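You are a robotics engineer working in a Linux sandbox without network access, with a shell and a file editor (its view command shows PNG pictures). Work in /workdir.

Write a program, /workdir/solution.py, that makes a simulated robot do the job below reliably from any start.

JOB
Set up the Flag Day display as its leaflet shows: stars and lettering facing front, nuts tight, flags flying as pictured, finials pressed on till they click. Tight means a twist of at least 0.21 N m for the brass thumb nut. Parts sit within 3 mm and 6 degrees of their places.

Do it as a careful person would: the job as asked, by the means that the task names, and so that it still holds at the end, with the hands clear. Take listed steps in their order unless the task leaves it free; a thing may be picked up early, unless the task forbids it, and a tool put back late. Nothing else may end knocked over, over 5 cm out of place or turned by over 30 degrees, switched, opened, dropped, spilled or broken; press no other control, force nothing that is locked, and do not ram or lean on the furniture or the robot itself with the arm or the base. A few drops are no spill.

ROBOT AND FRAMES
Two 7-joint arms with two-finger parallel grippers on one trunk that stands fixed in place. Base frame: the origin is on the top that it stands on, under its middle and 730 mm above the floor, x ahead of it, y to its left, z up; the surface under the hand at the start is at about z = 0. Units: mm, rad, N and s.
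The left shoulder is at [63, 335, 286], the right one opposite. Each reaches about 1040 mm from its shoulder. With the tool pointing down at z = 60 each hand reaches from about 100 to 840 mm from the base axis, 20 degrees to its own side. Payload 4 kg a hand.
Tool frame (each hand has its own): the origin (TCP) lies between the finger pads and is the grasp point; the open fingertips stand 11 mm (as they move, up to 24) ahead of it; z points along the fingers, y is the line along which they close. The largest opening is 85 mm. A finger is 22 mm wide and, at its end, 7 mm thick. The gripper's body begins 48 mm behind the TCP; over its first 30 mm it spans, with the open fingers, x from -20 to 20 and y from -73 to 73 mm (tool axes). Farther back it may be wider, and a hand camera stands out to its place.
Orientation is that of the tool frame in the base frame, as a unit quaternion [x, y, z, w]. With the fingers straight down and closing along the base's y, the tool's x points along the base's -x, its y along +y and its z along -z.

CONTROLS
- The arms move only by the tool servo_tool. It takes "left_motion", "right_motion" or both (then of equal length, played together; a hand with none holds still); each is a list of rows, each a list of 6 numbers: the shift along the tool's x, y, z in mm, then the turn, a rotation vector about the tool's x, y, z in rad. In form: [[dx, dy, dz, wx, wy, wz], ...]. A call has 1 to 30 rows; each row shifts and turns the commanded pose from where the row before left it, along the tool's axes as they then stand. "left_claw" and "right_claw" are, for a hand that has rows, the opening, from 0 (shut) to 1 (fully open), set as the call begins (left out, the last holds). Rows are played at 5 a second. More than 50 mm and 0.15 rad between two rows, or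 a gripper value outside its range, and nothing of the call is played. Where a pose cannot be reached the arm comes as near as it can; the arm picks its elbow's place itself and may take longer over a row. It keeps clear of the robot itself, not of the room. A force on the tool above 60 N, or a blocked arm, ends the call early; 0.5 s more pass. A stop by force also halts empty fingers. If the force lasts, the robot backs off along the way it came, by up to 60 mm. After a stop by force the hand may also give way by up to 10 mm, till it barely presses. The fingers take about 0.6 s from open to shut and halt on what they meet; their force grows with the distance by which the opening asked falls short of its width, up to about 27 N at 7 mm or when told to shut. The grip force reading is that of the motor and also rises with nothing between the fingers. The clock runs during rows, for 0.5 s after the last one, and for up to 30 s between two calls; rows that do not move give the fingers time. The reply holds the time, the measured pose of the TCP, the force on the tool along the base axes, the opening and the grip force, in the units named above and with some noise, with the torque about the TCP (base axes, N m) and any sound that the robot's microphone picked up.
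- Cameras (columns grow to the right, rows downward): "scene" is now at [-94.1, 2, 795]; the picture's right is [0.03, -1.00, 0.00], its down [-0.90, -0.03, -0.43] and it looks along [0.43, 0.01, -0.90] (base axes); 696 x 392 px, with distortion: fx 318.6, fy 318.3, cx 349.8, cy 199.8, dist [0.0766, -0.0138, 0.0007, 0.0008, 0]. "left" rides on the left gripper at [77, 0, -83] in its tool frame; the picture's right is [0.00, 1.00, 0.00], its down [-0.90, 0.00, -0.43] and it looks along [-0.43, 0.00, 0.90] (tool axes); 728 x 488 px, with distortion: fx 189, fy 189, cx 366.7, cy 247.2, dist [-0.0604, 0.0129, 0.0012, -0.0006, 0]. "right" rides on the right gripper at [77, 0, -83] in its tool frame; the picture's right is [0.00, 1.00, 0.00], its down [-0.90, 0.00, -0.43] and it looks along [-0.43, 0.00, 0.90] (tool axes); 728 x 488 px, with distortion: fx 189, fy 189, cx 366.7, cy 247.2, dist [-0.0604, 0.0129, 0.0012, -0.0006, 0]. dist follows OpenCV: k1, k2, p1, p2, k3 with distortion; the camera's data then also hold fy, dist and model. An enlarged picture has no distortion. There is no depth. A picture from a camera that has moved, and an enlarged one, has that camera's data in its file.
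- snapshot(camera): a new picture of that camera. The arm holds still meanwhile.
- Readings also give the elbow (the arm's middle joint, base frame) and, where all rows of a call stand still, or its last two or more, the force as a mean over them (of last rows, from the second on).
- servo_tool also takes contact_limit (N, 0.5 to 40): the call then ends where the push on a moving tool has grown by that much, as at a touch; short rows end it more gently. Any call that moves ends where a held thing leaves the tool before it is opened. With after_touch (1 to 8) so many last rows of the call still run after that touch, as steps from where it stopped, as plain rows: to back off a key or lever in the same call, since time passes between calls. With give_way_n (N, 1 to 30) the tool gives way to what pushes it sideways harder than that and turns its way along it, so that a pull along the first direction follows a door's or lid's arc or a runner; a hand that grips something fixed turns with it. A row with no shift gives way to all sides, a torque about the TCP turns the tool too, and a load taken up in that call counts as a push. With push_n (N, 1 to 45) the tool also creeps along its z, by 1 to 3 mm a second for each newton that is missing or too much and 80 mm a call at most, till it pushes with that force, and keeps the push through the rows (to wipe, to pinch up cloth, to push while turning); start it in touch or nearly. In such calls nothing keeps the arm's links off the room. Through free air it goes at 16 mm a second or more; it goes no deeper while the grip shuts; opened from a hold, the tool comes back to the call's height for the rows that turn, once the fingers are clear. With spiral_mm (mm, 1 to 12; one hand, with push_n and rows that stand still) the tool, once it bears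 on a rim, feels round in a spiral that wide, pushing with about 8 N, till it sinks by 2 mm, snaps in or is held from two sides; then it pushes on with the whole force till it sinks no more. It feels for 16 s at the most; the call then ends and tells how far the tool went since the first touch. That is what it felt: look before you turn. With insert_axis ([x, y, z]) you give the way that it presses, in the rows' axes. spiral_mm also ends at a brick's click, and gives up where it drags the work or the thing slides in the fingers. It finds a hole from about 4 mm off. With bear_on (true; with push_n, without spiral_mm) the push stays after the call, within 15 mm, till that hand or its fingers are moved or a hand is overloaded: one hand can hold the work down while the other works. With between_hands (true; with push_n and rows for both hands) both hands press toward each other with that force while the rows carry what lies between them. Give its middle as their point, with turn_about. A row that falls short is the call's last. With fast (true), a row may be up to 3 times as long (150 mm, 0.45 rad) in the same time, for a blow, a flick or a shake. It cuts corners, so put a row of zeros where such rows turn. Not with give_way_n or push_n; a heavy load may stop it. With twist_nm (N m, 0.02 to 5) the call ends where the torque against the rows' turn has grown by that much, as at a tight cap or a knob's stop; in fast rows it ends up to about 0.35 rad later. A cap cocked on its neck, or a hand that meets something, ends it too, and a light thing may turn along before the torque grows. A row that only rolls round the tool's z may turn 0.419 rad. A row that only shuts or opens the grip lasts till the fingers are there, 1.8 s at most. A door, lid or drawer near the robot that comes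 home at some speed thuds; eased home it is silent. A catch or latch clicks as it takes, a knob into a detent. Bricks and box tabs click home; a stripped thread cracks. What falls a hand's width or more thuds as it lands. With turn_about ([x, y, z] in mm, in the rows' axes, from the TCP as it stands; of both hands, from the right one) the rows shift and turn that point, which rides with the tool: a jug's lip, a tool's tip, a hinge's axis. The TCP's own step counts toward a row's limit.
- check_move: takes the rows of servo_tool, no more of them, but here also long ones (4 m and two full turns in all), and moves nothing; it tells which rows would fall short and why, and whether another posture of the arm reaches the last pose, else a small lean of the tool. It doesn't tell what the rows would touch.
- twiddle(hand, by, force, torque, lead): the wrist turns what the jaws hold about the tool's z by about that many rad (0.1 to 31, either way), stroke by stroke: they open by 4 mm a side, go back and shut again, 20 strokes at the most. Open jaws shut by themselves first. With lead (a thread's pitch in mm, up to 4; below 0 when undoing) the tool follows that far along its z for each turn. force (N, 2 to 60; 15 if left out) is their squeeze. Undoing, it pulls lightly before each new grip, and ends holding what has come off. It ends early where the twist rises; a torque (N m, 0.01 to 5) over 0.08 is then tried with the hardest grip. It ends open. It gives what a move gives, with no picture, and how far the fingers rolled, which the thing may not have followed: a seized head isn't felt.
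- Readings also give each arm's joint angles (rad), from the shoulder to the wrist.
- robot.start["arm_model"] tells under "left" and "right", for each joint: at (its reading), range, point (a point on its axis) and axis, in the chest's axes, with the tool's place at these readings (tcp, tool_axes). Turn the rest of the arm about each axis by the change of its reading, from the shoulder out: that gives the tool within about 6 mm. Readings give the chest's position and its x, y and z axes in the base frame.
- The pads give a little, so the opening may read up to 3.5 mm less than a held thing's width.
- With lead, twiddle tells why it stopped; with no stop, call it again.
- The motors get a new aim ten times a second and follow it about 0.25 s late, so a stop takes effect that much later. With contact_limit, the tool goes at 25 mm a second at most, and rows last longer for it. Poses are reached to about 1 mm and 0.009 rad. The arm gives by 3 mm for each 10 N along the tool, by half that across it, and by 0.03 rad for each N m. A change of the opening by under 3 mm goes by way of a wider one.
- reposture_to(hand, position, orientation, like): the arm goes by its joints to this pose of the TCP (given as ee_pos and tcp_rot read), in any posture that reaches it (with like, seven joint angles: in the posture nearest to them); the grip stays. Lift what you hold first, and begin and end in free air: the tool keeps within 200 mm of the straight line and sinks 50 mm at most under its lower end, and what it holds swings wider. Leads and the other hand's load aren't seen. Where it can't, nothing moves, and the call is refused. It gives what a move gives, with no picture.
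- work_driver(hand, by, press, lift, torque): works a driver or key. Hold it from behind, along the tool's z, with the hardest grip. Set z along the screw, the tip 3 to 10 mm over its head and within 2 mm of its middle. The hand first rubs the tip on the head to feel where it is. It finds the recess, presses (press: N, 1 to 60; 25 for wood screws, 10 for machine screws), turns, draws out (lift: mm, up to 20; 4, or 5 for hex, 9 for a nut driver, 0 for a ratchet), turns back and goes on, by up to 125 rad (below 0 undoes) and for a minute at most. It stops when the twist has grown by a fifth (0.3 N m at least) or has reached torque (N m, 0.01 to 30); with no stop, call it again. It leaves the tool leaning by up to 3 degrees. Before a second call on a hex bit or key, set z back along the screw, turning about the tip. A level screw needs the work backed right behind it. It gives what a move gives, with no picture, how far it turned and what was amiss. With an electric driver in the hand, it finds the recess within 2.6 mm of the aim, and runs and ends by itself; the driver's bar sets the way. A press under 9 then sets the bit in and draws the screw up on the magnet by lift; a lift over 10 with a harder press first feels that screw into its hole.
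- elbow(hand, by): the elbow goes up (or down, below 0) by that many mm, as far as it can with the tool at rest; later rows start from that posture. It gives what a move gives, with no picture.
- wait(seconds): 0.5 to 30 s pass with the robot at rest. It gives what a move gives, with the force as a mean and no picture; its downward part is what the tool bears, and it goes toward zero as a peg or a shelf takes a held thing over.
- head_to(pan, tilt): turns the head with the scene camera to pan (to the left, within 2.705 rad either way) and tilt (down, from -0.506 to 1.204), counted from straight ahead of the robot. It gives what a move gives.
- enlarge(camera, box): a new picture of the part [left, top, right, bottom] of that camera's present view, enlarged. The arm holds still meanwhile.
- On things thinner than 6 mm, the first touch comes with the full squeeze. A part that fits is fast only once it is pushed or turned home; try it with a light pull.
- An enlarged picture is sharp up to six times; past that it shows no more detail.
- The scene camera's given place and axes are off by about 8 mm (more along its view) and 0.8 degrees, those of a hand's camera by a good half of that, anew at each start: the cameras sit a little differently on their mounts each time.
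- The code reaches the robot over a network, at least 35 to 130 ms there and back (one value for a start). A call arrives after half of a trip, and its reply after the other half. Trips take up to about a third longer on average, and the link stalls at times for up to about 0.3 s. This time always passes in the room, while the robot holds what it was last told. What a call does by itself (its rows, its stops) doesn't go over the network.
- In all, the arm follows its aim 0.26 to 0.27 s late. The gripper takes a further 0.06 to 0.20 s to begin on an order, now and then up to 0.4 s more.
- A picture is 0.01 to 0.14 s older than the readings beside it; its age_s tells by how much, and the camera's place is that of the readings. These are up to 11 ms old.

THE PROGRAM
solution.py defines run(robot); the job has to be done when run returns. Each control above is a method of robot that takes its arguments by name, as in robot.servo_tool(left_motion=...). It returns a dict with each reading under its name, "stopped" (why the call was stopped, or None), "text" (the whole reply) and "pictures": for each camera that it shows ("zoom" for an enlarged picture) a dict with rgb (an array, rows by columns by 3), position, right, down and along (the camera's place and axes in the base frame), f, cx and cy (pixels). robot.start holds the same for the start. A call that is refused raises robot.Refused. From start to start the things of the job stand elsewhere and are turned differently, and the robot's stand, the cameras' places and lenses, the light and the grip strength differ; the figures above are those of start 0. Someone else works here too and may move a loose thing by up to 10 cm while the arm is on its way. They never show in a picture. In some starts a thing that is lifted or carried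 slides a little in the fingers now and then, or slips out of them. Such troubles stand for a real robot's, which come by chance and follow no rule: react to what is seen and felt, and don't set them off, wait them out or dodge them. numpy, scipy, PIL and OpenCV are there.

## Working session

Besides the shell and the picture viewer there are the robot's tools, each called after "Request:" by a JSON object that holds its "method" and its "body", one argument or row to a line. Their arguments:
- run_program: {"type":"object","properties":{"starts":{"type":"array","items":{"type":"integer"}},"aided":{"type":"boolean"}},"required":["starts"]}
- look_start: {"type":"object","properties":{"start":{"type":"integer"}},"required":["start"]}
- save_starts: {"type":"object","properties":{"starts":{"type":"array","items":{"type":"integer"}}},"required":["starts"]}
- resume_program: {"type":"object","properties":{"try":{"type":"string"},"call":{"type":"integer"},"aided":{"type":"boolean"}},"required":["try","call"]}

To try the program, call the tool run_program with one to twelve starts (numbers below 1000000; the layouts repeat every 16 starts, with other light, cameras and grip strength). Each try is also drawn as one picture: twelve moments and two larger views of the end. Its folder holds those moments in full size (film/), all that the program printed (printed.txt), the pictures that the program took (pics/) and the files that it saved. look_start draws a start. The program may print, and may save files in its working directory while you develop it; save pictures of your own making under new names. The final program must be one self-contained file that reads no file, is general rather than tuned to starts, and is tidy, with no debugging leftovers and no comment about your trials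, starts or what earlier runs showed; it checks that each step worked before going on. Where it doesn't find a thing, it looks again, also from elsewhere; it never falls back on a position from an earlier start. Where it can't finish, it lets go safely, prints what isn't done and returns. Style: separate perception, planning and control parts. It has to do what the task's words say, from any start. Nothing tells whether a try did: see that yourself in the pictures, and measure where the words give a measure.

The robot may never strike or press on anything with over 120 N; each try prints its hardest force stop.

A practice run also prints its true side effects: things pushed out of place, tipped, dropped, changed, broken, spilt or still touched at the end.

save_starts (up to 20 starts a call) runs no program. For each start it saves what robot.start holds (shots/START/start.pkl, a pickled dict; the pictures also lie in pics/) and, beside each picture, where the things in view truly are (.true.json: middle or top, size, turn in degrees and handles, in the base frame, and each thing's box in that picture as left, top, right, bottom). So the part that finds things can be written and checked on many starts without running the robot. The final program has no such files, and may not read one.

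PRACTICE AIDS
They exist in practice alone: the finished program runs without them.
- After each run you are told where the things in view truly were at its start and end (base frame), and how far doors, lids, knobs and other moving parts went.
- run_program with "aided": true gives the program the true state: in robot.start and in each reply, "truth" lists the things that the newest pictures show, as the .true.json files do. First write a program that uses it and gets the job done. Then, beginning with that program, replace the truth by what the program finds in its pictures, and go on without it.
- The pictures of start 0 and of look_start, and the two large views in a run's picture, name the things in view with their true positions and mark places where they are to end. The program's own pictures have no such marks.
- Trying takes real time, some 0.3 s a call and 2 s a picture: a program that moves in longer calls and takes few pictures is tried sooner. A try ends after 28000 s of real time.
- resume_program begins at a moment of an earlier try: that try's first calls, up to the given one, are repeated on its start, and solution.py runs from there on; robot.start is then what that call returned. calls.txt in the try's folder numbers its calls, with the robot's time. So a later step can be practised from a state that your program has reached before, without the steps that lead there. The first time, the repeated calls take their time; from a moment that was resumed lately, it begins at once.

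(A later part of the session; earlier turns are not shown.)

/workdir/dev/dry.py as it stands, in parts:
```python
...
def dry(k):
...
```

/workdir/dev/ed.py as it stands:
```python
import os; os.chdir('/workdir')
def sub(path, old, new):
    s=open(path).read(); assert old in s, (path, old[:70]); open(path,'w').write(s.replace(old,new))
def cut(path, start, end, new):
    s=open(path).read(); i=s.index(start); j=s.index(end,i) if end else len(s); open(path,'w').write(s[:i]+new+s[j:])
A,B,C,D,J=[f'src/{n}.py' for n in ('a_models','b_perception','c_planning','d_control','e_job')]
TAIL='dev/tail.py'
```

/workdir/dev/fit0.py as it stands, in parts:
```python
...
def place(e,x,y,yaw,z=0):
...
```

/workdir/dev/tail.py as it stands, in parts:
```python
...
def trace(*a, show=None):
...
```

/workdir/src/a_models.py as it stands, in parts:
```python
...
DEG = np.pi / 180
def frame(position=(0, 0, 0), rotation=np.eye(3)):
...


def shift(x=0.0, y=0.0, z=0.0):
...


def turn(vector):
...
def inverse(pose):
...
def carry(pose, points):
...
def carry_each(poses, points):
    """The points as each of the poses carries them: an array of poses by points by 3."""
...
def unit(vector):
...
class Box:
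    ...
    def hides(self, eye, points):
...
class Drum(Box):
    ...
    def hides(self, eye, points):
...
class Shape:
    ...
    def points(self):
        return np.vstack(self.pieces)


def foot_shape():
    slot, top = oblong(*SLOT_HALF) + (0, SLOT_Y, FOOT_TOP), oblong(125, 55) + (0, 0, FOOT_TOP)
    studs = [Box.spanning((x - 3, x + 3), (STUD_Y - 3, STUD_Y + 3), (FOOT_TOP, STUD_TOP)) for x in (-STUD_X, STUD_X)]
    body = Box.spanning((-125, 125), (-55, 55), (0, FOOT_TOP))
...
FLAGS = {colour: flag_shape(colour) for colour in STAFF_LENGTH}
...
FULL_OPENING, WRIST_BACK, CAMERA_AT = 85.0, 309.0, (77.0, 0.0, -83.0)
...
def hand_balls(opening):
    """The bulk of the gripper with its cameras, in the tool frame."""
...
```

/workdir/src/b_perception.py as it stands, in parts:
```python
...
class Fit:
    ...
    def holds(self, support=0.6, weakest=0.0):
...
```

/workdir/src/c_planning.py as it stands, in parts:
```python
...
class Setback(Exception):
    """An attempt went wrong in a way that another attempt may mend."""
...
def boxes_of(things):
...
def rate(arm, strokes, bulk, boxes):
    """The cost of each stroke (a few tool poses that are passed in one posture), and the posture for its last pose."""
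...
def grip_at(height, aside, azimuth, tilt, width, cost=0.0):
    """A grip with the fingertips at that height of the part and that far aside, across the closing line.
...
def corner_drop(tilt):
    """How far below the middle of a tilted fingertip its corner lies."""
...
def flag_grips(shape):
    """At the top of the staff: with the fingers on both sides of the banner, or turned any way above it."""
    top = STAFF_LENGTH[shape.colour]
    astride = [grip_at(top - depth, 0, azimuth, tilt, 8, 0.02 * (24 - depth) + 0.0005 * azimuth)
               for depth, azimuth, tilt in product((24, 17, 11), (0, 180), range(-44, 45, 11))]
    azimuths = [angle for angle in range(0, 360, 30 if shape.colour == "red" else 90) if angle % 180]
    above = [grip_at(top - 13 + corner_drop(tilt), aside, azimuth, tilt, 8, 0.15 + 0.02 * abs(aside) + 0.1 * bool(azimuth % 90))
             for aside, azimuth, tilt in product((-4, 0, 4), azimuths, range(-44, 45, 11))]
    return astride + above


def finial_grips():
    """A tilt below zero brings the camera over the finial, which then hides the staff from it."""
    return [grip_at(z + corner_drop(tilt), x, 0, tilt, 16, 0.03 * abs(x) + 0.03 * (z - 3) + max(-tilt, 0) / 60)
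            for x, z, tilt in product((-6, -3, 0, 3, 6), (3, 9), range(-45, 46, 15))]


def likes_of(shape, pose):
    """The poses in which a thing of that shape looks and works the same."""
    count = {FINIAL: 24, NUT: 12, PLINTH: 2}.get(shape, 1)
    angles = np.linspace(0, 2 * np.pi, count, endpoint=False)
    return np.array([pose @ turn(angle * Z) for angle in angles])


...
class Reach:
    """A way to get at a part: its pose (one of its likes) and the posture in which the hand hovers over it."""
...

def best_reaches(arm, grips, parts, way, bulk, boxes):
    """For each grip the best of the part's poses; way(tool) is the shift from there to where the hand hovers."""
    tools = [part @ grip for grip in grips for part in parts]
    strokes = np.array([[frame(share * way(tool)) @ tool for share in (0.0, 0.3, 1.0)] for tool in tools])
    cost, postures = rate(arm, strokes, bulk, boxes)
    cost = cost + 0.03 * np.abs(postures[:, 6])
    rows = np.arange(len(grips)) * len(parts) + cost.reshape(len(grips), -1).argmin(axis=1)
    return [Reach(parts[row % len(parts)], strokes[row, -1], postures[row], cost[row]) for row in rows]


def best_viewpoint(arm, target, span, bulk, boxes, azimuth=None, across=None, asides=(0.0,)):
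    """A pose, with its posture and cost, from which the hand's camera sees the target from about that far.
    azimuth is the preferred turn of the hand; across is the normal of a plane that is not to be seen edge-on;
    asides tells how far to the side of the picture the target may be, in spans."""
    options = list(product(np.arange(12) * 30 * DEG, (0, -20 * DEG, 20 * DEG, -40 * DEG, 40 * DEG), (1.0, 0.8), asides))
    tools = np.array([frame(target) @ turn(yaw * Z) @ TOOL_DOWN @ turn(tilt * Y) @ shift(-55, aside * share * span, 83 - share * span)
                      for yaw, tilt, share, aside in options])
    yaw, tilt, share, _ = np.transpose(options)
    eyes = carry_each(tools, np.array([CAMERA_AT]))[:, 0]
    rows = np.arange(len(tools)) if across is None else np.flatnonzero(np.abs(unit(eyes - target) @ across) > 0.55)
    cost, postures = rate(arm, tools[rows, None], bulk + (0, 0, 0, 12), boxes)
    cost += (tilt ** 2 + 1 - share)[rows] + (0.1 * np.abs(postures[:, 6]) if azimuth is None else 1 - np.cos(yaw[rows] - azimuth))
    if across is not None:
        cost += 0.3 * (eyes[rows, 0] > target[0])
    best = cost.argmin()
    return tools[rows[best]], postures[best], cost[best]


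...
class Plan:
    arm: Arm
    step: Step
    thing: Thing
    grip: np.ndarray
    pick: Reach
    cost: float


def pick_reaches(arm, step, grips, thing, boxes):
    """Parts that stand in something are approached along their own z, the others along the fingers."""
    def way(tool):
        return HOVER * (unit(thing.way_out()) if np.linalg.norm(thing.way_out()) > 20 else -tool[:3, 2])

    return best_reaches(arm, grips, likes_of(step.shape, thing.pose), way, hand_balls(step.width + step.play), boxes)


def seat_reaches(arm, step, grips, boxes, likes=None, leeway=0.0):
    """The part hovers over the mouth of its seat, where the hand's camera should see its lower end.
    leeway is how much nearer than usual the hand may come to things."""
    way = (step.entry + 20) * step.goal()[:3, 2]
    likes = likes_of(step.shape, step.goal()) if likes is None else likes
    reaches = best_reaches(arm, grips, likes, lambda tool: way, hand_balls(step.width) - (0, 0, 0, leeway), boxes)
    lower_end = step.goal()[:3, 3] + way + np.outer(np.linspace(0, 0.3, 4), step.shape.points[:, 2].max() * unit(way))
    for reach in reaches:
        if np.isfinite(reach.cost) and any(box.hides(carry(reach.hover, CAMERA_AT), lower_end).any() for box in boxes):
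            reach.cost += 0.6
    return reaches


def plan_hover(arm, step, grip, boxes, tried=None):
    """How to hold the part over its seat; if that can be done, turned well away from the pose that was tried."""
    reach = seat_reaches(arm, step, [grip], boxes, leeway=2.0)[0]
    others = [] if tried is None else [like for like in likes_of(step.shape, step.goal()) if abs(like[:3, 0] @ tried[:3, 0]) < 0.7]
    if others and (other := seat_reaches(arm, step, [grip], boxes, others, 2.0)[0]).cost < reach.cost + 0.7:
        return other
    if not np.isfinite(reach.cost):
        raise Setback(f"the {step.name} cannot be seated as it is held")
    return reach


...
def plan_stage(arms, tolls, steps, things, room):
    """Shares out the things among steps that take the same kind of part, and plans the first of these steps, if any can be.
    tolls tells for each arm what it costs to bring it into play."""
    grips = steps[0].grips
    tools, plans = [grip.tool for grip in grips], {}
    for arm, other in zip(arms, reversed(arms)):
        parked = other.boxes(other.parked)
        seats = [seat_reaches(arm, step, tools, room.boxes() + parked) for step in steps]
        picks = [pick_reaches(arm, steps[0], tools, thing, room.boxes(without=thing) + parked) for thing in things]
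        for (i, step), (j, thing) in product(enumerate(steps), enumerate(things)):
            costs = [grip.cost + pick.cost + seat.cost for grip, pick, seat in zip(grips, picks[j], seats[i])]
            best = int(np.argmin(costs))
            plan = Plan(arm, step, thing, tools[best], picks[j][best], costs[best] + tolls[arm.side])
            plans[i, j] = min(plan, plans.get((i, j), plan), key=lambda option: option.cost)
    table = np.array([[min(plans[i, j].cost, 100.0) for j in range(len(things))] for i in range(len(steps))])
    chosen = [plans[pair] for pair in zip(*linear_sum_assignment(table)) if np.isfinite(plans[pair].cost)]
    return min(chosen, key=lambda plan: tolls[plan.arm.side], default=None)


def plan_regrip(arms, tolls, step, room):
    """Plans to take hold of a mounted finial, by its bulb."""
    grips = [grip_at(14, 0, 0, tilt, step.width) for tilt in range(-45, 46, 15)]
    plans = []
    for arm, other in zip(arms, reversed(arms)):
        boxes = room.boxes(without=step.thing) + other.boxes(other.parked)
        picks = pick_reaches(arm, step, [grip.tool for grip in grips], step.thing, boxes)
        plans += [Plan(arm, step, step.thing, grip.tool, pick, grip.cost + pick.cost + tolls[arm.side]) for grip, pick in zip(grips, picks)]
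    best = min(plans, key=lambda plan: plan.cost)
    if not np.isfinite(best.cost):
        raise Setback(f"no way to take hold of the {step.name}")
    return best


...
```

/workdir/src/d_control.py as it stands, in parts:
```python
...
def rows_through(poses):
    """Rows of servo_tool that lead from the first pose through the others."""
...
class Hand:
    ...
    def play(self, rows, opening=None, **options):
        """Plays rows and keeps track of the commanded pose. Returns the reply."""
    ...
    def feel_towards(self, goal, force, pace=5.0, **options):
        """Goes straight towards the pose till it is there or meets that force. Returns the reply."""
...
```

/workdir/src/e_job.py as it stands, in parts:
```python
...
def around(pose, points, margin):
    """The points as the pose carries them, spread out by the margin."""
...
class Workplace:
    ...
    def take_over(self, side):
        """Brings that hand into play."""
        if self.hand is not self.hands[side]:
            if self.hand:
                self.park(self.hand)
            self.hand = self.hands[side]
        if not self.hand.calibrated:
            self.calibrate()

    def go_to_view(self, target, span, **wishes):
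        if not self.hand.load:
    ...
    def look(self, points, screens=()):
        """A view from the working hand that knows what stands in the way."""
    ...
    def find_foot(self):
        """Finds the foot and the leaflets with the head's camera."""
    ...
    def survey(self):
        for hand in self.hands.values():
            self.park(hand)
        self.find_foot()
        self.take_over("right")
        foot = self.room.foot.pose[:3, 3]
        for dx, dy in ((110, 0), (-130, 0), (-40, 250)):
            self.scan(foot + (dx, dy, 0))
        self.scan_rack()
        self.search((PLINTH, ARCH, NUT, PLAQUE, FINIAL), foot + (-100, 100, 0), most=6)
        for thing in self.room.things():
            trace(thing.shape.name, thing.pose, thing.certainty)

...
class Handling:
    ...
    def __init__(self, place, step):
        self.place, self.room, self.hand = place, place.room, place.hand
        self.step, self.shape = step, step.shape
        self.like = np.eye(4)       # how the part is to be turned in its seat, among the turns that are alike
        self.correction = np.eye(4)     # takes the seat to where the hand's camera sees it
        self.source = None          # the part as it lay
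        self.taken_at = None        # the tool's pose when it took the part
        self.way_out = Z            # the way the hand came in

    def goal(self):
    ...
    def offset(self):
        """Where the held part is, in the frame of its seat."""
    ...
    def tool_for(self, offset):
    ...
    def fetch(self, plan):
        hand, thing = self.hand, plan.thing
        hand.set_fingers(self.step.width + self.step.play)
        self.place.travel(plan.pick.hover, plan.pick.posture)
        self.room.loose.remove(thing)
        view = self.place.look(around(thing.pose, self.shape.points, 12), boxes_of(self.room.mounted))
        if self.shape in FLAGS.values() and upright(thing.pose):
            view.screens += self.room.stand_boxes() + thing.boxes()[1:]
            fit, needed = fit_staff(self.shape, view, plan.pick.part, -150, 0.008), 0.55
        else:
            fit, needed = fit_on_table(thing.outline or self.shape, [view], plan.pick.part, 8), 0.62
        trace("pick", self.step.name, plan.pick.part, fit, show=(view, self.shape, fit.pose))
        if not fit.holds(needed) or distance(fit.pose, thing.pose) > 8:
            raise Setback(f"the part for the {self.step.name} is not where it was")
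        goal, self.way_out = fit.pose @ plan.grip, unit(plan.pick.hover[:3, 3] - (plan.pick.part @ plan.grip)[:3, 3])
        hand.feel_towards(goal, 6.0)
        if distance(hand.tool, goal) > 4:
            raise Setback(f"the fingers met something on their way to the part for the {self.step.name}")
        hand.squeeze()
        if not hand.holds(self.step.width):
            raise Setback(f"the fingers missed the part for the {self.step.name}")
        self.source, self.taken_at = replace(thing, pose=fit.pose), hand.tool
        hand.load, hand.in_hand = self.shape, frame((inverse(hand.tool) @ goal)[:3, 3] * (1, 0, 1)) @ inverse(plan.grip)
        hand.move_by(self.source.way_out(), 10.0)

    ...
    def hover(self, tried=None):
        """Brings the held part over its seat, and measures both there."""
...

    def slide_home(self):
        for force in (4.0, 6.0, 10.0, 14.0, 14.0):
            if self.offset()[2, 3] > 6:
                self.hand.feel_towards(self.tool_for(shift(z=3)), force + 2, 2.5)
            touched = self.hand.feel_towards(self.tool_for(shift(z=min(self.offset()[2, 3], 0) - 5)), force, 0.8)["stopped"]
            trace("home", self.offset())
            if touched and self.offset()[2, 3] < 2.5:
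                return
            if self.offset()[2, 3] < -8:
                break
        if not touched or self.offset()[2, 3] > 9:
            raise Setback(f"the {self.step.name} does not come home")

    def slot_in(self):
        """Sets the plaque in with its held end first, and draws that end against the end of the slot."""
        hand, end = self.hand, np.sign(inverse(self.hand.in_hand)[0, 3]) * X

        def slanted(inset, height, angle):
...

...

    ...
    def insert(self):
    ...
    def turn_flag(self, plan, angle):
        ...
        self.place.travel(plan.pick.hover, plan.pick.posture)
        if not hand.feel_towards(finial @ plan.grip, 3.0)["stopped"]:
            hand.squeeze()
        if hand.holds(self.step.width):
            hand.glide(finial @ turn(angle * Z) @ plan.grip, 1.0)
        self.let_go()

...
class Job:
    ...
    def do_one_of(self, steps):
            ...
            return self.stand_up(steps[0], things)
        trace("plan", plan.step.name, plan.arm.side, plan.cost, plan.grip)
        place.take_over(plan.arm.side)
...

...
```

```bash
cd /workdir/runs && sed -n 122,168p 035_start108/log.txt | grep -v enlar | cut -c1-220; echo; sed -n 135,153p 035_start103/log.txt | grep -v enlar | cut -c1-220; grep -h -A4 "^\* plan \(plinth\|arch\)" /dev/null; for f in 03[45]_start*/log.txt; do awk '/^\* plan /{p=$3} /^\* home/{ if (p=="plinth"||p=="arch") printf "%s:%s ", substr(p,1,1), $5 } END{print FILENAME}' $f; done
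```

```text
# checkpoint 50
51 servo {lim: 4.0} 5r[4.25 -0.09 16.46] r t115 p[376.0 -7.1 80.6] F[0.4 0.6 0.1] w58.0 g23 
52 servo {lim: 3.0} 18r[2.97 -0.0 11.11] r t119 p[376.2 -7.0 69.5] F[0.2 0.1 -1.0] w58.0 g23 
* enter [0.0, 0.0] <-0.72 0.70 28.03 | 0.02 -0.09 0.15>
53 servo {lim: 6.0} 11r[6.72 0.35 23.77] r t121 p[375.4 -7.0 64.2] F[1.0 -0.6 0.7] w58.0 g23  row 5 (right) TOUCH
54 servo {lim: 4.0} 29r[7.44 0.28 26.75] r t122 p[375.3 -7.0 64.2] F[-0.4 -0.8 0.2] w58.0 g22  row 3 (right) TOUCH
* home <-0.42 -0.55 22.73 | 0.02 -0.09 0.15>
55 servo {lim: 8.0} 9r[5.35 0.28 18.92] r t123 p[375.1 -7.0 64.2] F[1.3 -0.5 -1.1] w58.0 g23  row 3 (right) TOUCH
56 servo {lim: 6.0} 29r[7.41 0.28 26.65] r t125 p[375.0 -7.0 64.2] F[-0.4 -0.5 0.8] w58.0 g23  row 5 (right) TOUCH
* home <-0.45 -0.85 22.73 | 0.02 -0.09 0.15>
57 servo {lim: 12.0} 9r[5.35 0.28 18.92] r t126 p[375.0 -7.0 64.2] F[-0.3 -0.2 -0.2] w58.0 g23  row 4 (right) TOUCH
58 servo {lim: 10.0} 29r[7.41 0.28 26.65] r t128 p[375.0 -7.0 64.1] F[0.3 -0.6 -1.0] w58.0 g23  row 6 (right) TOUCH
* home <-0.45 -0.85 22.63 | 0.02 -0.09 0.15>
59 servo {lim: 16.0} 9r[5.32 0.28 18.83] r t130 p[375.5 -6.8 63.4] F[-0.4 -0.2 0.1] w58.0 g23  row 5 (right) TOUCH
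60 servo {lim: 14.0} 29r[7.19 0.27 25.85] r t136 p[375.9 -6.9 40.6] F[-1.4 -5.9 7.5] w58.0 g23 
* home <-0.42 -0.02 -0.80 | -0.15 -0.25 0.13>
61 servo {lim: 14.0} 2r[0.21 -0.0 0.77] r t137 p[375.9 -6.9 40.6] F[-3.0 -6.1 10.0] w58.0 g23 
* home <-0.39 -0.06 -0.77 | -0.23 -0.33 0.12>
* setback while seating: the plinth does not come home
62 servo {lim: 10.0} 13r[-14.7 0.0 -55.04] r t140 p[374.5 -5.0 92.7] F[0.4 0.9 -0.8] w58.0 g23 
63 servo  2r[-1.43 0.26 -4.83] r t141 p[374.6 -5.3 96.3] F[0.3 -1.3 -0.7] w58.0 g23 
* in hand <-0.07 0.35 -0.20 | 0.08 0.60 -0.05> fit[sup 0.99/0.98 n 184 v [0.07 0.35 0.03] mr [ 1.4 10.4 -0.9] sd [0.04 0.09 0.1 ]] @o004
* base [0.02, 0.21, 0.0] fit[sup 0.99/0.67 n 129 v [0.02 0.21 0.  ] mr [ 0.   0.  -0.5] sd [0.07 0.14 0.  ]] @o005
# checkpoint 65
66 servo {lim: 4.0} 5r[4.62 -0.1 16.42] r t143 p[376.4 -5.5 80.2] F[-0.4 0.1 -1.2] w58.0 g23 
67 servo {lim: 3.0} 17r[3.08 0.02 11.08] r t146 p[376.4 -6.1 75.9] F[-0.4 -1.3 -0.5] w58.0 g23  row 11 (right) TOUCH
* enter [0.0, 0.0] <-1.31 0.42 34.41 | 0.01 0.11 0.06>
68 servo {lim: 3.0} 14r[1.17 -0.2 6.66] r t150 p[376.4 -6.6 69.7] F[-0.5 -2.8 0.1] w58.0 g23 
* enter [0.65, -0.21] <-0.74 0.41 28.28 | -0.01 -0.07 0.14>
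69 servo {lim: 6.0} 11r[7.29 0.35 23.61] r t151 p[376.1 -6.5 62.9] F[0.3 -1.0 -0.2] w58.0 g23  row 5 (right) TOUCH
70 servo {lim: 4.0} 29r[7.61 0.27 25.41] r t152 p[376.1 -6.5 62.9] F[-0.8 -2.0 0.9] w58.0 g23  row 3 (right) TOUCH
* home <-0.78 -0.02 21.51 | -0.09 -0.14 0.13>
71 servo {lim: 8.0} 9r[5.44 0.26 17.62] r t154 p[376.0 -6.5 62.9] F[-0.5 -0.3 0.6] w58.0 g22  row 4 (right) TOUCH
72 servo {lim: 6.0} 29r[7.59 0.27 25.32] r t155 p[375.9 -6.5 62.9] F[0.9 -0.8 0.2] w58.0 g23  row 5 (right) TOUCH
* home <-0.83 -0.18 21.48 | -0.01 -0.07 0.14>
73 servo {lim: 12.0} 9r[5.44 0.26 17.62] r t157 p[375.7 -6.5 62.9] F[0.0 -1.2 1.2] w58.0 g22  row 4 (right) TOUCH
74 servo {lim: 10.0} 29r[7.59 0.27 25.32] r t159 p[375.8 -6.5 62.9] F[0.4 -0.4 0.1] w58.0 g23  row 6 (right) TOUCH
* home <-0.84 -0.28 21.48 | -0.01 -0.07 0.14>
75 servo {lim: 16.0} 9r[5.44 0.26 17.62] r t160 p[375.9 -6.5 62.5] F[0.6 -0.5 -0.5] w58.0 g23  row 5 (right) TOUCH
76 servo {lim: 14.0} 29r[7.45 0.26 24.88] r t163 p[375.0 -6.3 62.0] F[0.3 -0.3 0.4] w58.0 g22  row 10 (right) TOUCH
* home <-1.10 -1.10 20.58 | 0.00 -0.06 0.06>
77 servo {lim: 16.0} 9r[5.17 0.25 16.73] r t164 p[375.2 -6.1 61.2] F[-0.9 1.1 -1.3] w58.0 g23  row 5 (right) TOUCH
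78 servo {lim: 14.0} 29r[7.06 0.25 23.6] r t167 p[375.3 -6.1 60.9] F[-0.5 -0.5 1.4] w58.0 g23  row 10 (right) TOUCH
* home <-1.24 -0.79 19.51 | -0.09 -0.14 0.13>
* setback while seating: the plinth does not come home

# checkpoint 72
73 servo {lim: 4.0} 5r[3.31 0.47 16.64] r t158 p[355.6 -374.7 100.1] F[0.6 0.4 -2.0] w54.0 g26 
74 servo {lim: 3.0} 20r[2.44 0.03 11.24] r t163 p[354.0 -376.1 87.2] F[0.4 -0.1 -1.5] w54.0 g26 
* enter [0.0, 0.0] <0.77 0.14 15.66 | 0.01 -0.01 -0.01>
75 servo {lim: 6.0} 7r[3.07 -0.04 12.33] r t164 p[354.1 -376.1 82.1] F[0.4 0.3 -1.5] w54.0 g26  row 5 (right) TOUCH
76 servo {lim: 4.0} 21r[3.54 -0.0 15.22] r t165 p[354.0 -376.1 82.4] F[-0.3 1.2 -1.8] w54.0 g26  row 3 (right) TOUCH
* home <0.39 0.07 10.86 | 0.01 -0.01 -0.01>
77 servo {lim: 8.0} 5r[1.84 -0.02 7.4] r t166 p[354.2 -375.9 82.4] F[0.2 0.3 -2.1] w54.0 g26  row 3 (right) TOUCH
78 servo {lim: 6.0} 21r[3.54 -0.0 15.22] r t168 p[354.2 -376.1 82.3] F[-0.2 0.7 -2.0] w54.0 g26  row 4 (right) TOUCH
* home <0.35 0.26 10.76 | 0.02 0.00 0.07>
79 servo {lim: 12.0} 5r[1.84 -0.02 7.4] r t169 p[354.1 -376.1 82.2] F[-0.5 -0.3 -1.4] w54.0 g25  row 4 (right) TOUCH
80 servo {lim: 10.0} 21r[3.54 -0.0 15.22] r t171 p[354.2 -376.0 82.1] F[0.1 -1.3 -2.0] w54.0 g26  row 5 (right) TOUCH
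* home <0.25 0.25 10.56 | 0.02 0.00 0.07>
81 servo {lim: 16.0} 5r[1.82 -0.02 7.32] r t172 p[354.0 -376.1 82.3] F[0.0 0.0 -1.5] w54.0 g26  row 5 (right) TOUCH
82 servo {lim: 14.0} 21r[3.52 -0.0 15.14] r t176 p[354.1 -376.1 77.3] F[0.0 -0.6 -0.3] w54.0 g26  row 14 (right) TOUCH
* home <0.31 0.22 5.77 | 0.09 0.08 -0.01>
83 servo {lim: 14.0} 15r[2.43 -0.0 10.45] r t178 p[354.2 -376.0 77.2] F[-0.9 0.2 1.1] w54.0 g26  row 7 (right) TOUCH
* home <0.18 0.30 5.67 | 0.09 0.09 0.06>
84 servo {claw: 0.69} 2r0 r t179 p[353.2 -376.0 77.0] F[0.1 0.2 0.3] w59.7 g0 
p:0.35 a:0.86 034_start13/log.txt
p:-0.10 a:0.45 034_start14/log.txt
p:22.65 p:0.24 a:0.63 034_start2/log.txt
p:0.27 a:0.42 034_start7/log.txt
p:0.00 a:0.60 035_start101/log.txt
p:13.78 p:13.31 p:-0.66 a:10.90 a:11.00 a:0.20 035_start102/log.txt
p:22.29 p:0.09 a:10.86 a:10.76 a:10.56 a:5.77 a:5.67 a:0.32 035_start103/log.txt
p:0.04 a:0.44 035_start104/log.txt
p:0.41 a:0.53 035_start105/log.txt
p:0.10 a:0.46 035_start106/log.txt
p:0.60 a:11.13 a:11.03 a:11.03 a:10.92 a:5.76 a:1.96 035_start107/log.txt
p:22.73 p:22.73 p:22.63 p:-0.80 p:-0.77 p:21.51 p:21.48 p:21.48 p:20.58 p:19.51 p:22.44 p:22.44 p:1.04 a:0.51 035_start108/log.txt
p:0.15 a:10.87 a:10.77 a:5.79 a:5.88 a:0.08 035_start109/log.txt
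p:0.42 a:6.32 a:6.02 a:0.11 035_start110/log.txt
p:22.75 p:0.03 a:0.75 035_start111/log.txt
p:22.63 p:22.63 p:22.63 p:12.03 p:-0.82 p:22.05 p:22.14 p:22.05 p:-0.76 p:-0.85 p:21.78 p:21.78 p:21.78 p:12.32 p:-1.14 p:0.81 a:0.27 035_start112/log.txt
```

```bash
cd /workdir/dev && cat t44.py; cat cases.py; cat off.py; cat dry.py; cat x1.py
```

```text
from cases import *
cs=[c for c in cases(('035',)) if c.kind=='in hand' and c.step.shape is PLAQUE and c.k==0]
ims=[]
for c in [cs[0],cs[2],cs[7],cs[8]]:
    v=load(c.run,c.n); g=v.tool@v.in_hand
    im=v.rgb.copy(); im2=im.copy()
    for p in v.project(carry(g,PLAQUE.points)): cv2.circle(im2,(int(p[0]),int(p[1])),2,(255,0,0),-1)
    ims+=[im[:,240:480],im2[:,240:480]]; print(c.name,v.size,v.f,carry(inverse(g),v.eye))
mont(ims,8)
from off import *
import re,os
from scipy.spatial.transform import Rotation as Rot
def pose_of(s):
    v=[float(x) for x in s.replace('|',' ').split()]; return frame(v[:3],Rot.from_euler('xyz',np.array(v[3:])*DEG).as_matrix())
def cases(prefixes=('030','031')):
    out=[]
    for d in sorted(d for p in prefixes for d in glob.glob(f'/workdir/runs/{p}_*')):
        run=d.split('/')[-1]; foot,stages=leaflet_steps(); steps={s.name:s for st in stages for s in st}; cal={}; n=0; side='right'; step=None; first={}
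        for l in open(d+'/log.txt'):
            if m:=re.match(r"(\d+) enlar \{'(\w+)'",l): n=int(m[1]); side=m[2]
            elif m:=re.match(r'\* calibrated <(.*?)>',l): cal[side]=pose_of(m[1])
            elif m:=re.match(r'\* plan (.*) (left|right) [\d.]+ <(.*?)>',l): step=steps[m[1].replace('standing ','')]; grip=pose_of(m[3]); first={}
            elif m:=re.match(r'\* (in hand|base|pick|inspect|flag) ',l):
                if step is None: continue
                k=first[m[1]]=first.get(m[1],-1)+1
                foot.thing=Thing(FOOT,cal[side])
                for s in steps.values():
                    g=s.goal(); s.thing=Thing(s.shape,sagged(g,15) if s.shape in FLAGS.values() else g)
                pm=re.search(r'<(.*?)>',l)
                out.append(types.SimpleNamespace(run=run,n=n,kind=m[1],k=k,step=step,side=side,base=step.base.thing.pose,goal=step.thing.pose,line=l,pose=pm and pose_of(pm[1]),grip=grip,
                    sup=float(re.search(r'sup ([\d.]+)',l)[1]),name='%s:%d %s'%(run[1:].replace('_start','/'),n,step.name.replace('finial of the','F'))))
    return out
if __name__=='__main__':
    from collections import Counter
    print(Counter((c.kind,c.step.shape.name,c.k==0) for c in cases()))
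import sys,pickle,glob,time,types
G=types.ModuleType('G'); sys.modules['G']=G
exec(compile(''.join(open(f).read() for f in sorted(glob.glob('/workdir/src/[a-e]_*.py'))),'src','exec'),G.__dict__)
from G import *
from mont import mont
np.set_printoptions(precision=2,suppress=True,linewidth=200)
def overlay(v,items):
    im=v.rgb.copy()
    for shape,pose in items:
        pts,n,h=visible_edges(shape,inverse(v.pose)@pose,v)
        for u,hh in zip(v.project(carry(pose,pts)),h): cv2.circle(im,(int(u[0]*16),int(u[1]*16)),12,(255,255,0) if hh else (0,255,0),-1,cv2.LINE_AA,4)
    return im
def show(T): return '(%.2f %.2f %.2f yaw %.2f tilt %.2f)'%(*T[:3,3],heading(T)/DEG,np.arccos(min(1,abs(T[2,2])))/DEG)
G.trace=lambda *a,**k: None
G.checkpoint=G.trace
def load(run,n):
    d=pickle.load(open(f'/workdir/runs/{run}/v{n}.pkl','rb'))
    v=View(dict(rgb=cv2.imdecode(d['png'],1),f=d['f'],cx=d['centre'][0],cy=d['centre'][1]),d['pose']); v.wood,v.tool,v.opening,v.in_hand=d['wood'],d['tool'],d['opening'],d['in_hand']
    v.screens=[getattr(G,k)(p,h) for k,p,h in d['screens']]; return v
import json
def pic(path):
    d=json.load(open(path+'.json')); d['rgb']=cv2.imread(path+'.png')[:,:,::-1]; return d
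from t9 import *
import sys
class R: pass
def world(k):
    s=pickle.load(open(f'/workdir/shots/{k}/start.pkl','rb')); r=R(); r.start=s; r.Refused=Exception
    job=Job(r); P=job.place; room=P.room; th=truth(k)
    room.foot=[t for t in th if t.shape is FOOT][0]; room.loose=[t for t in th if t.shape is not FOOT]; job.foot.thing=room.foot
    v=P.head.camera.view(s['pictures']['scene'],stated_pose(s['pictures']['scene']))
    ls=find_leaflets(v); fp=room.foot.pose[:3,3]
    if not any(abs(l[1,3]-fp[1])<200 for l in ls): ls.append(on_table(fp[0]+200,fp[1]+50,-90*DEG))
    room.leaflets=[Thing(LEAFLET,l) for l in ls]
    w=room.known(FLAGS['white'])[0]; rack=w.pose@shift(z=-RACK_FLOOR); room.stands[RACK]=rack
    room.right_limit=min(room.right_limit,fp[1]-(480 if k==3 else 452))
    room.stands[HOLDER]=room.known(PLAQUE)[0].pose@shift(z=-HOLDER_FLOOR)
    return job
def dry(k):
    job=world(k); P=job.place; room=P.room; arms=[h.arm for h in P.hands.values()]; side='right'; cal={'right'}; out=[]; t0=time.time()
    for steps in job.stages:
        while todo:=[s for s in steps if s.thing is None]:
            tolls={s:0 if s==side else .25 if s in cal else .5 for s in ('left','right')}
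            plan=plan_stage(arms,tolls,todo,room.known(todo[0].shape)[:len(todo)],room)
            if plan is None: out.append('FAIL[%s %s]'%([s.name for s in todo],[t.pose[:2,3] for t in room.known(todo[0].shape)])); print(k,' '.join(out),flush=True); return job
            side=plan.arm.side; cal.add(side); room.loose.remove(plan.thing); st=plan.step
            other=[a for a in arms if a is not plan.arm][0]; boxes=room.boxes()+other.boxes(other.parked)
            reach=seat_reaches(plan.arm,st,[plan.grip],boxes)[0]; start=frame(plan.thing.way_out())@plan.pick.part@plan.grip
            q=plan.arm.solve(start[None],plan.pick.posture[2])[0][0]
            try: n=len(plan_route(plan.arm,start,q,reach.hover,reach.posture,carried_bulk(st.shape,inverse(plan.grip),st.width),boxes))
            except Setback: n=99
            tilt=np.arccos(-plan.grip[2,2])/DEG
            out.append('%s%s:%.1f%s%s'%(''.join(w[0] for w in st.name.split() if w not in('of','the')),'@L' if side=='left' else '',plan.cost,'/%d'%tilt if tilt>20 else '',{2:'',3:'v',99:'NOROUTE'}[n]))
            st.thing=Thing(st.shape,sagged(reach.part,15) if st.shape in FLAGS.values() else reach.part); room.mounted.append(st.thing)
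    print(k,' '.join(out),'%.0fs'%(time.time()-t0),flush=True)
if __name__=='__main__':
    for k in map(int,sys.argv[1:]): dry(k)
def experiment(job):
    H = job.handling; H.insert(); H.let_go(); H.inspect(); job.handling = None
    job.place.link.robot.first = dict(job.place.link.robot.first, truth=1)
    SHIFT['arch'] = (-50, 40, 0.2); SHIFT['left nut'] = (30, -60, -0.1); SHIFT['right nut'] = (40, 10, 0.1)
    for steps in job.stages[1:3]:
        while todo := [step for step in steps if step.thing is None]:
            job.persist(lambda: job.do_one_of(todo))
```

```bash
cd /workdir/runs && for f in 03[45]_start*/log.txt; do awk '/^\* plan /{p=$0; isf=(p ~ /flag/ && p !~ /finial/); if(isf) printf "| "} /^\* enter/{if(isf) printf "e"} /^\* home/{ if (isf) printf "%s ", $5 } END{print FILENAME}' $f; done; for f in 03[45]_start*/log.txt; do awk '/^\* plan /{p=$0; isf=(p ~ /finial/); if(isf) printf "| t%s ", $(NF-1)} /^\* enter/{if(isf) printf "e"} /^\* pressed/{ if (isf) printf " %s ", $6 } END{print FILENAME}' $f; done | cut -c1-260
```

```text
034_start13/log.txt
| e0.10 | | e-0.17 | e0.11 | ee-0.06 | 034_start14/log.txt
034_start2/log.txt
| e0.30 | e-0.13 | e0.17 | e-0.11 | e-0.08 034_start7/log.txt
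035_start101/log.txt
| e0.26 | e0.22 | e0.24 | e0.42 | | | | e-0.44 035_start102/log.txt
| e0.08 | e0.30 | e0.05 | e0.68 | e-0.07 035_start103/log.txt
| e-5.98 -11.18 e-5.30 -10.10 e-6.39 -12.59 e-5.50 -11.80 e| 035_start104/log.txt
| e-0.21 | e0.00 | e-0.34 | e-0.25 | e-0.39 035_start105/log.txt
| e-0.16 | e0.21 | e0.02 | e0.25 | e-0.09 035_start106/log.txt
| e0.21 | e-0.01 | e0.06 | e-0.44 | ee-0.85 035_start107/log.txt
| ee0.05 | e0.07 | e-0.03 | e0.70 | e-0.01 035_start108/log.txt
| e-0.32 | e0.02 | e0.11 | e-0.07 | e-0.13 035_start109/log.txt
| e-0.29 | e-0.23 | ee0.21 | e-0.14 | e-0.13 035_start110/log.txt
035_start111/log.txt
| e0.24 | e-0.03 | e0.11 | e0.27 | e0.42 035_start112/log.txt
034_start13/log.txt
034_start14/log.txt
034_start2/log.txt
| t30.00 e -0.19 | t15.00 e -0.47 | t15.00 | t30.00 | t30.00 e -0.51 | t0.00 | t-15.00 eeeeeeee 6.99  6.69 | t45.00 e 0.52  -0.58 | t45.00 | t45.00 034_start7/log.txt
035_start101/log.txt
| t-15.00 ee 0.08 | t-30.00 eeeeeee -1.22 | t0.00 e -1.16 | t-30.00 e 1.08  0.27 | t0.00 e -0.35 035_start102/log.txt
| t-30.00 e -0.57 | t-15.00 eeeeeeeeeeeeeeeeeeeeeeeeeeee| t-15.00 ee -2.85  -3.79 | t-15.00 e -0.82 | t0.00 | t0.00 | t0.00 | t0.00 | t0.00 | t0.00 035_start103/log.txt
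035_start104/log.txt
| t-30.00 e -0.23  -1.49 | t0.00 e 0.13 | t-15.00 eee 0.95  0.90 | t45.00 | t45.00 eeeee -5.85  -9.36 | t0.00 e 0.07 | t0.00 e -0.68 | t-45.00 | t-45.00 eeeeeeeeeeeeeeeeeeeeeeeeeeee| t-45.00 | t45.00 eeeeeeee| t-45.00 | t-15.00 e 3.45  3.51 035_start105/log.tx
| t-30.00 eeeeeeeeeeeeeeeeeeeeee 0.72  -0.46 | t0.00 e -0.56 | t-15.00 e 2.62  2.58 | t-45.00 eeeeeeee -0.59 | t0.00 e -0.18 | t0.00 e -0.35 035_start106/log.txt
| t15.00 e -0.69 | t-15.00 e 3.73  3.54 | t-15.00 e 0.58  -0.06 | t15.00 e -1.35 | t0.00 e -0.38 035_start107/log.txt
| t0.00 e -1.00 | t-15.00 e 0.61  -0.39 | t0.00 e -0.83 | t0.00 e -0.37 | t-30.00 eeeeeeeeeeeeeeeeeeeeeeeee -0.28 035_start108/log.txt
| t-15.00 e -1.05 | t-30.00 e -0.40 | t-15.00 e -0.67 | t0.00 ee 0.87 | t-15.00 e 0.61  -0.58 035_start109/log.txt
| t-15.00 | t-15.00 | t-15.00 | t-15.00 | t-15.00 | t-15.00 035_start110/log.txt
035_start111/log.txt
| t-15.00 e -0.21 | t-15.00 e 0.45  -0.76 | t-30.00 eeeee -0.55 | t0.00 e -0.11 | t0.00 e -0.64 035_start112/log.txt
```

```bash
cd /workdir && cat > /tmp/e1.py <<'EOF'
import sys; sys.path.insert(0,'/workdir/dev')
from ed import *
# finial grips
cut(C,'def finial_grips','def likes_of','''def finial_grips():
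    """A tilt above zero would bring the camera over the finial, which then hides the staff from it."""
    return [grip_at(z + corner_drop(tilt), x, 0, tilt, 16, 0.03 * abs(x) + 0.03 * (z - 3))
            for x, z, tilt in product((-6, -3, 0, 3, 6), (3, 9), (-45, -30, -15, 0))]


''')
# flag grips
sub(C,'''             for aside, azimuth, tilt in product((-4, 0, 4), azimuths, range(-44, 45, 11))]''',
'''             for aside, azimuth, tilt in product((-4, 0, 4), azimuths, range(-44, 45, 11)) if aside * np.tan(tilt * DEG) < 2]''')
# occlusion inside best_reaches
cut(C,'def best_reaches','def best_viewpoint','''def best_reaches(arm, grips, parts, way, sight, bulk, boxes):
    """For each grip the best of the part's poses. way(tool) is the shift from there to where the hand hovers, and
    sight holds points that its camera should then see."""
    tools = [part @ grip for grip in grips for part in parts]
    strokes = np.array([[frame(share * way(tool)) @ tool for share in (0.0, 0.3, 1.0)] for tool in tools])
    cost, postures = rate(arm, strokes, bulk, boxes)
    eyes = carry_each(strokes[:, -1], np.array([CAMERA_AT]))[:, 0]
    cost += 0.03 * np.abs(postures[:, 6]) + 0.6 * np.any([box.hides(point, eyes) for box, point in product(boxes, sight)], axis=0)
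    rows = np.arange(len(grips)) * len(parts) + cost.reshape(len(grips), -1).argmin(axis=1)
    return [Reach(parts[row % len(parts)], strokes[row, -1], postures[row], cost[row]) for row in rows]


''')
sub(C,'''    return best_reaches(arm, grips, likes_of(step.shape, thing.pose), way, hand_balls(step.width + step.play), boxes)''',
'''    top = carry(thing.pose, [step.shape.height * Z])
    return best_reaches(arm, grips, likes_of(step.shape, thing.pose), way, top, hand_balls(step.width + step.play), boxes)''')
cut(C,'    reaches = best_reaches(arm, grips, likes, lambda tool','def plan_hover','''    lower_end = step.goal()[:3, 3] + way + np.outer(np.linspace(0, 0.3, 4), step.shape.height * unit(way))
    return best_reaches(arm, grips, likes, lambda tool: way, lower_end, hand_balls(step.width) - (0, 0, 0, leeway), boxes)


''')
sub(A,'''        return np.vstack(self.pieces)
''','''        return np.vstack(self.pieces)

    @property
    def height(self):
        return self.points[:, 2].max()
''')
# Grip in Plan
sub(C,'''    grip: np.ndarray
    pick: Reach''','''    grip: Grip
    pick: Reach''')
sub(C,'Plan(arm, step, thing, tools[best],','Plan(arm, step, thing, grips[best],')
sub(C,'Plan(arm, step, step.thing, grip.tool, pick,','Plan(arm, step, step.thing, grip, pick,')
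sub(J,'''        hand, thing = self.hand, plan.thing
''','''        hand, thing, grip = self.hand, plan.thing, plan.grip.tool
''')
sub(J,'''fit.pose @ plan.grip, unit(plan.pick.hover[:3, 3] - (plan.pick.part @ plan.grip)[:3, 3])''','''fit.pose @ grip, unit(plan.pick.hover[:3, 3] - (plan.pick.part @ grip)[:3, 3])''')
sub(J,'''@ inverse(plan.grip)
''','''@ inverse(grip)
''')
sub(J,'''        hand.feel_towards(goal, 6.0)
''','''        self.grip = plan.grip
        hand.feel_towards(goal, 6.0)
''')
sub(J,'''        self.source = None          # the part as it lay
''','''        self.source = None          # the part as it lay
        self.grip = None            # the grip that was tried on it
''')
sub(J,'finial @ plan.grip, 3.0','finial @ plan.grip.tool, 3.0')
sub(J,'turn(angle * Z) @ plan.grip, 1.0','turn(angle * Z) @ plan.grip.tool, 1.0')
sub(J,'plan.cost, plan.grip)','plan.cost, plan.grip.tool)')
sub(J,'''        hand = self.hand
        if hand.load and hand.holds(self.step.width):
            try:''','''        hand = self.hand
        if self.grip:
            self.grip.cost += 0.15      # so that another one gets its turn
        if hand.load and hand.holds(self.step.width):
            try:''')
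sub(J,'''        view = self.place.look(around(thing.pose, self.shape.points, 12), boxes_of(self.room.mounted))
        if self.shape in''','''        view = hand.look(around(thing.pose, self.shape.points, 12), boxes_of(self.room.mounted))
        if self.shape in''')
# left hand first
sub(J,'''        self.find_foot()
        self.take_over("right")
''','''        self.find_foot()
        with suppress(Setback):     # its camera is best measured while the foot is bare
            self.take_over("left")
        self.take_over("right")
''')
cut(J,'    def slide_home','    def slot_in','''    def stir(self):
        """Moves a part that has caught on a stud's shoulder to and fro, in ever other directions, while it bears on it."""
        height, beats = self.offset()[2, 3], np.arange(1, 29)
        sways = 1.3 * np.sin(beats * np.pi / 4) * np.array([np.cos(0.13 * beats), np.sin(0.13 * beats)])
        offsets = [shift(x, y, height - min(0.4 * beat, 1.5 + 0.04 * beat)) @ turn(0.005 * np.sin(0.55 * beat) * Z)
                   for x, y, beat in zip(*sways, beats)]
        self.hand.play(rows_through([self.hand.aim] + [self.tool_for(offset) for offset in offsets]))

    def slide_home(self):
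        hand, leeway = self.hand, 9.0 if self.shape in FLAGS.values() else 2.5       # a staff may have slid in the fingers unseen
        for attempt in range(6):
            if attempt:
                self.stir()
                trace("stirred", self.offset())
            if self.offset()[2, 3] > 6:
                hand.feel_towards(self.tool_for(shift(z=3)), 6.0, 2.5)
            touched = hand.feel_towards(self.tool_for(shift(z=min(self.offset()[2, 3], 0) - 6)), 4.0 + attempt, 0.8)["stopped"]
            trace("home", self.offset())
            if touched and self.offset()[2, 3] < (leeway if attempt > 1 else 2.5):
                return
            if self.offset()[2, 3] < -8:
                break
        raise Setback(f"the {self.step.name} does not come home")

''')
sub('dev/dry.py','plan.grip','plan.grip.tool')
EOF
python3 /tmp/e1.py && cd dev && nproc && (for k in 0 1 2 3 4 5 6 7 8 9 10 11 12 13 14 15; do echo $k; done | xargs -P 4 -n 1 python3 dry.py | sort -n)
```

```text
2
0 p:0.4 a:0.1 ln:0.1 rn:0.1 p:1.1/30 wf:0.1 rbf:0.7 lbf:0.2v rrf:0.9 lrf:0.7/33v flrf:0.4/30 frrf:0.2 flbf:0.0 frbf:0.1 fwf:0.1 66s
1 p:0.4 a:0.1 ln:0.2 rn:0.1 p:1.1/30 wf:0.1 rbf:0.6/21 lbf:0.1v rrf:0.6 lrf:0.5/21 flrf:0.4/30 frrf:0.1 flbf:0.1 frbf:0.1 fwf:0.1 63s
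2 p:0.4 a:0.1 ln:0.1 rn:0.2 p:1.0/30 wf:0.1 rbf:0.8 lbf:0.1v rrf:1.1 lrf:0.5/21 flrf:0.4/30 frrf:0.4 flbf:0.0 frbf:0.1 fwf:0.1 62s
3 p:0.6 a:0.1 ln:0.1 rn:0.1 p:1.1/30 wf:0.0 rbf:0.5 lbf:0.2 rrf@L:1.1/21 lrf@L:0.8 flrf@L:0.6 frbf@L:1.1 frrf:1.0/30v flbf:0.5 fwf:0.1 58s
4 p:0.4 a:0.0 ln:0.1 rn:0.1 p:1.1/30 wf:0.1 rbf:0.6 lbf:0.1 lrf:0.4/21 rrf@L:0.7 frrf@L:0.0 flbf@L:0.1 frbf@L:0.0 fwf@L:0.1 flrf:0.5 61s
5 p:0.4 a:0.1 ln:0.1 rn:0.1 p:1.1/30 wf:0.1 rbf:0.8 lbf:0.2v rrf:1.0 lrf:0.6/21v flrf:0.6/30 frrf:0.3 flbf:0.1 frbf:0.0 fwf:0.1 63s
6 p:0.3 a@L:0.8 rn@L:0.1 ln:0.3 p:1.2/30 wf:0.1 lbf:0.2v rbf@L:0.5 rrf@L:0.6/21 lrf:1.8/21 frrf:0.6 flbf:0.6/30 frbf:0.2v fwf:0.0 flrf@L:1.1/30 60s
7 p:0.4 a:0.2 ln:0.1 rn:0.1 p:1.1/30 wf:0.1 rbf:0.3 lbf:0.1 rrf:0.4 lrf:0.3v frrf:0.6/30 flbf:0.3/30 frbf:0.1 fwf:0.1 flrf@L:0.5 66s
8 p:0.4 a:0.1 ln:0.1 rn:0.1 p:1.0/30 wf:0.1 rbf:0.8 lbf:0.2 rrf:1.0 lrf:0.6/33 flrf:0.4/30 frrf:0.2 flbf:0.0 frbf:0.0 fwf:0.1 59s
9 p:0.4 a:0.1 ln:0.1 rn:0.2 p:1.0/30 wf:0.1 rbf:0.8 lbf:0.2v rrf:0.9 lrf:0.6/33 flrf:0.5/30 frrf:0.1 flbf:0.1 frbf:0.0 fwf:0.1 60s
10 p:0.4 a:0.0 ln:0.1 rn:0.1 p:1.1/30 wf:0.1 rbf:0.8 lbf:0.2 rrf:0.8 lrf:0.6/33v flrf:0.5/30 frrf:0.1 flbf:0.1 frbf:0.1 fwf:0.1 61s
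11 p:0.4 a:0.1 ln:0.2 rn:0.1 p:1.1/30 wf:0.1 rbf:0.4 lbf:0.1 lrf:0.5/33v rrf@L:1.2/21 frrf@L:0.1 flbf@L:0.2 frbf@L:0.1 fwf@L:0.0 flrf:0.4 62s
12 p:0.5 a:0.1 ln:0.5 rn:0.1 p:1.1/30 wf:0.1 rbf:0.7 lbf:0.1v rrf:0.5 lrf:0.6/33 flrf:0.4/30 frrf:0.0 flbf:0.1 frbf:0.0 fwf:0.1 64s
13 p:0.4 a:0.1 ln:0.1 rn:0.4 p:1.5 wf:0.1 rbf:0.5 lbf:0.1 rrf:0.9 lrf:0.3v flrf:0.5/30 frrf:0.6 frbf:0.5/30 fwf:0.3/30 flbf:0.4/30 66s
14 p:0.4 a:0.1 ln:0.1 rn:0.5 p:1.0/30 wf:0.1 rbf:0.8 lbf:0.2 rrf:1.1v lrf:0.5/21 flrf:0.7/30 frrf:0.8 flbf:0.1 frbf:0.1 fwf:0.1 63s
15 p:0.4 a@L:0.9/25 ln@L:0.1 rn@L:0.1 p@L:1.0/30 wf@L:0.2 rbf@L:0.3 lbf@L:0.1 rrf@L:0.8/32 lrf@L:0.9v flrf@L:0.3 frrf@L:0.6/30 flbf@L:0.0 frbf@L:0.2 fwf@L:0.1 58s
```

```bash
cd /workdir/dev && cat t41.py; python3 t44.py
```

```text
from cases import *
import sys
cs=[c for c in cases(('030','031','032','034')) if c.kind=='in hand' and c.step.shape is PLAQUE and c.k==0]
ims=[]; bad=0; tot=0
for c in cs:
    v=load(c.run,c.n); guess=v.tool@v.in_hand; pads=carry(v.tool,(fingertip(6)-8)*Z); ax=grip_axes(v,guess,pads)
    t=time.time(); f=locate_held(PLAQUE,v,guess,pads,2.0); t=time.time()-t
    d=lambda f:'%.2f/%.2f [%s] %.1f'%(f.support,f.weakest,' '.join('%.1f'%x for x in (inverse(guess)@f.pose)[:3,3]),rotation_vector(inverse(guess)@f.pose)[1]/DEG)
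    errs=[]
    for z,p in ((6,0),(-6,0),(0,0.1),(0,-0.1),(6,0.08),(6,-0.08),(-9,0.11),(-9,-0.11)):
        g=locate_held(PLAQUE,v,ax@nudge((0,0,z,0,p,0))@inverse(ax)@f.pose,pads,2.0)
        errs.append(np.linalg.norm(carry(g.pose,PLAQUE.points)-carry(f.pose,PLAQUE.points),axis=1).max())
    bad+=sum(e>4 for e in errs); tot+=len(errs)
    print(c.name[:9],d(f),'%.2fs'%t,np.round(errs).astype(int))
    ims.append(overlay(v,[(PLAQUE,f.pose)])[:,200:530])
print(bad,tot); mont(ims,9)
35/101:189 plaque [728 485] 787.3 [-158.36    4.82   95.77]
35/103:248 plaque [728 485] 787.9 [-160.19    2.15   87.94]
35/106:256 plaque [728 485] 753.2 [-153.85   -1.61   84.76]
35/107:237 plaque [728 485] 802.8 [162.1   -6.14  93.4 ]
```

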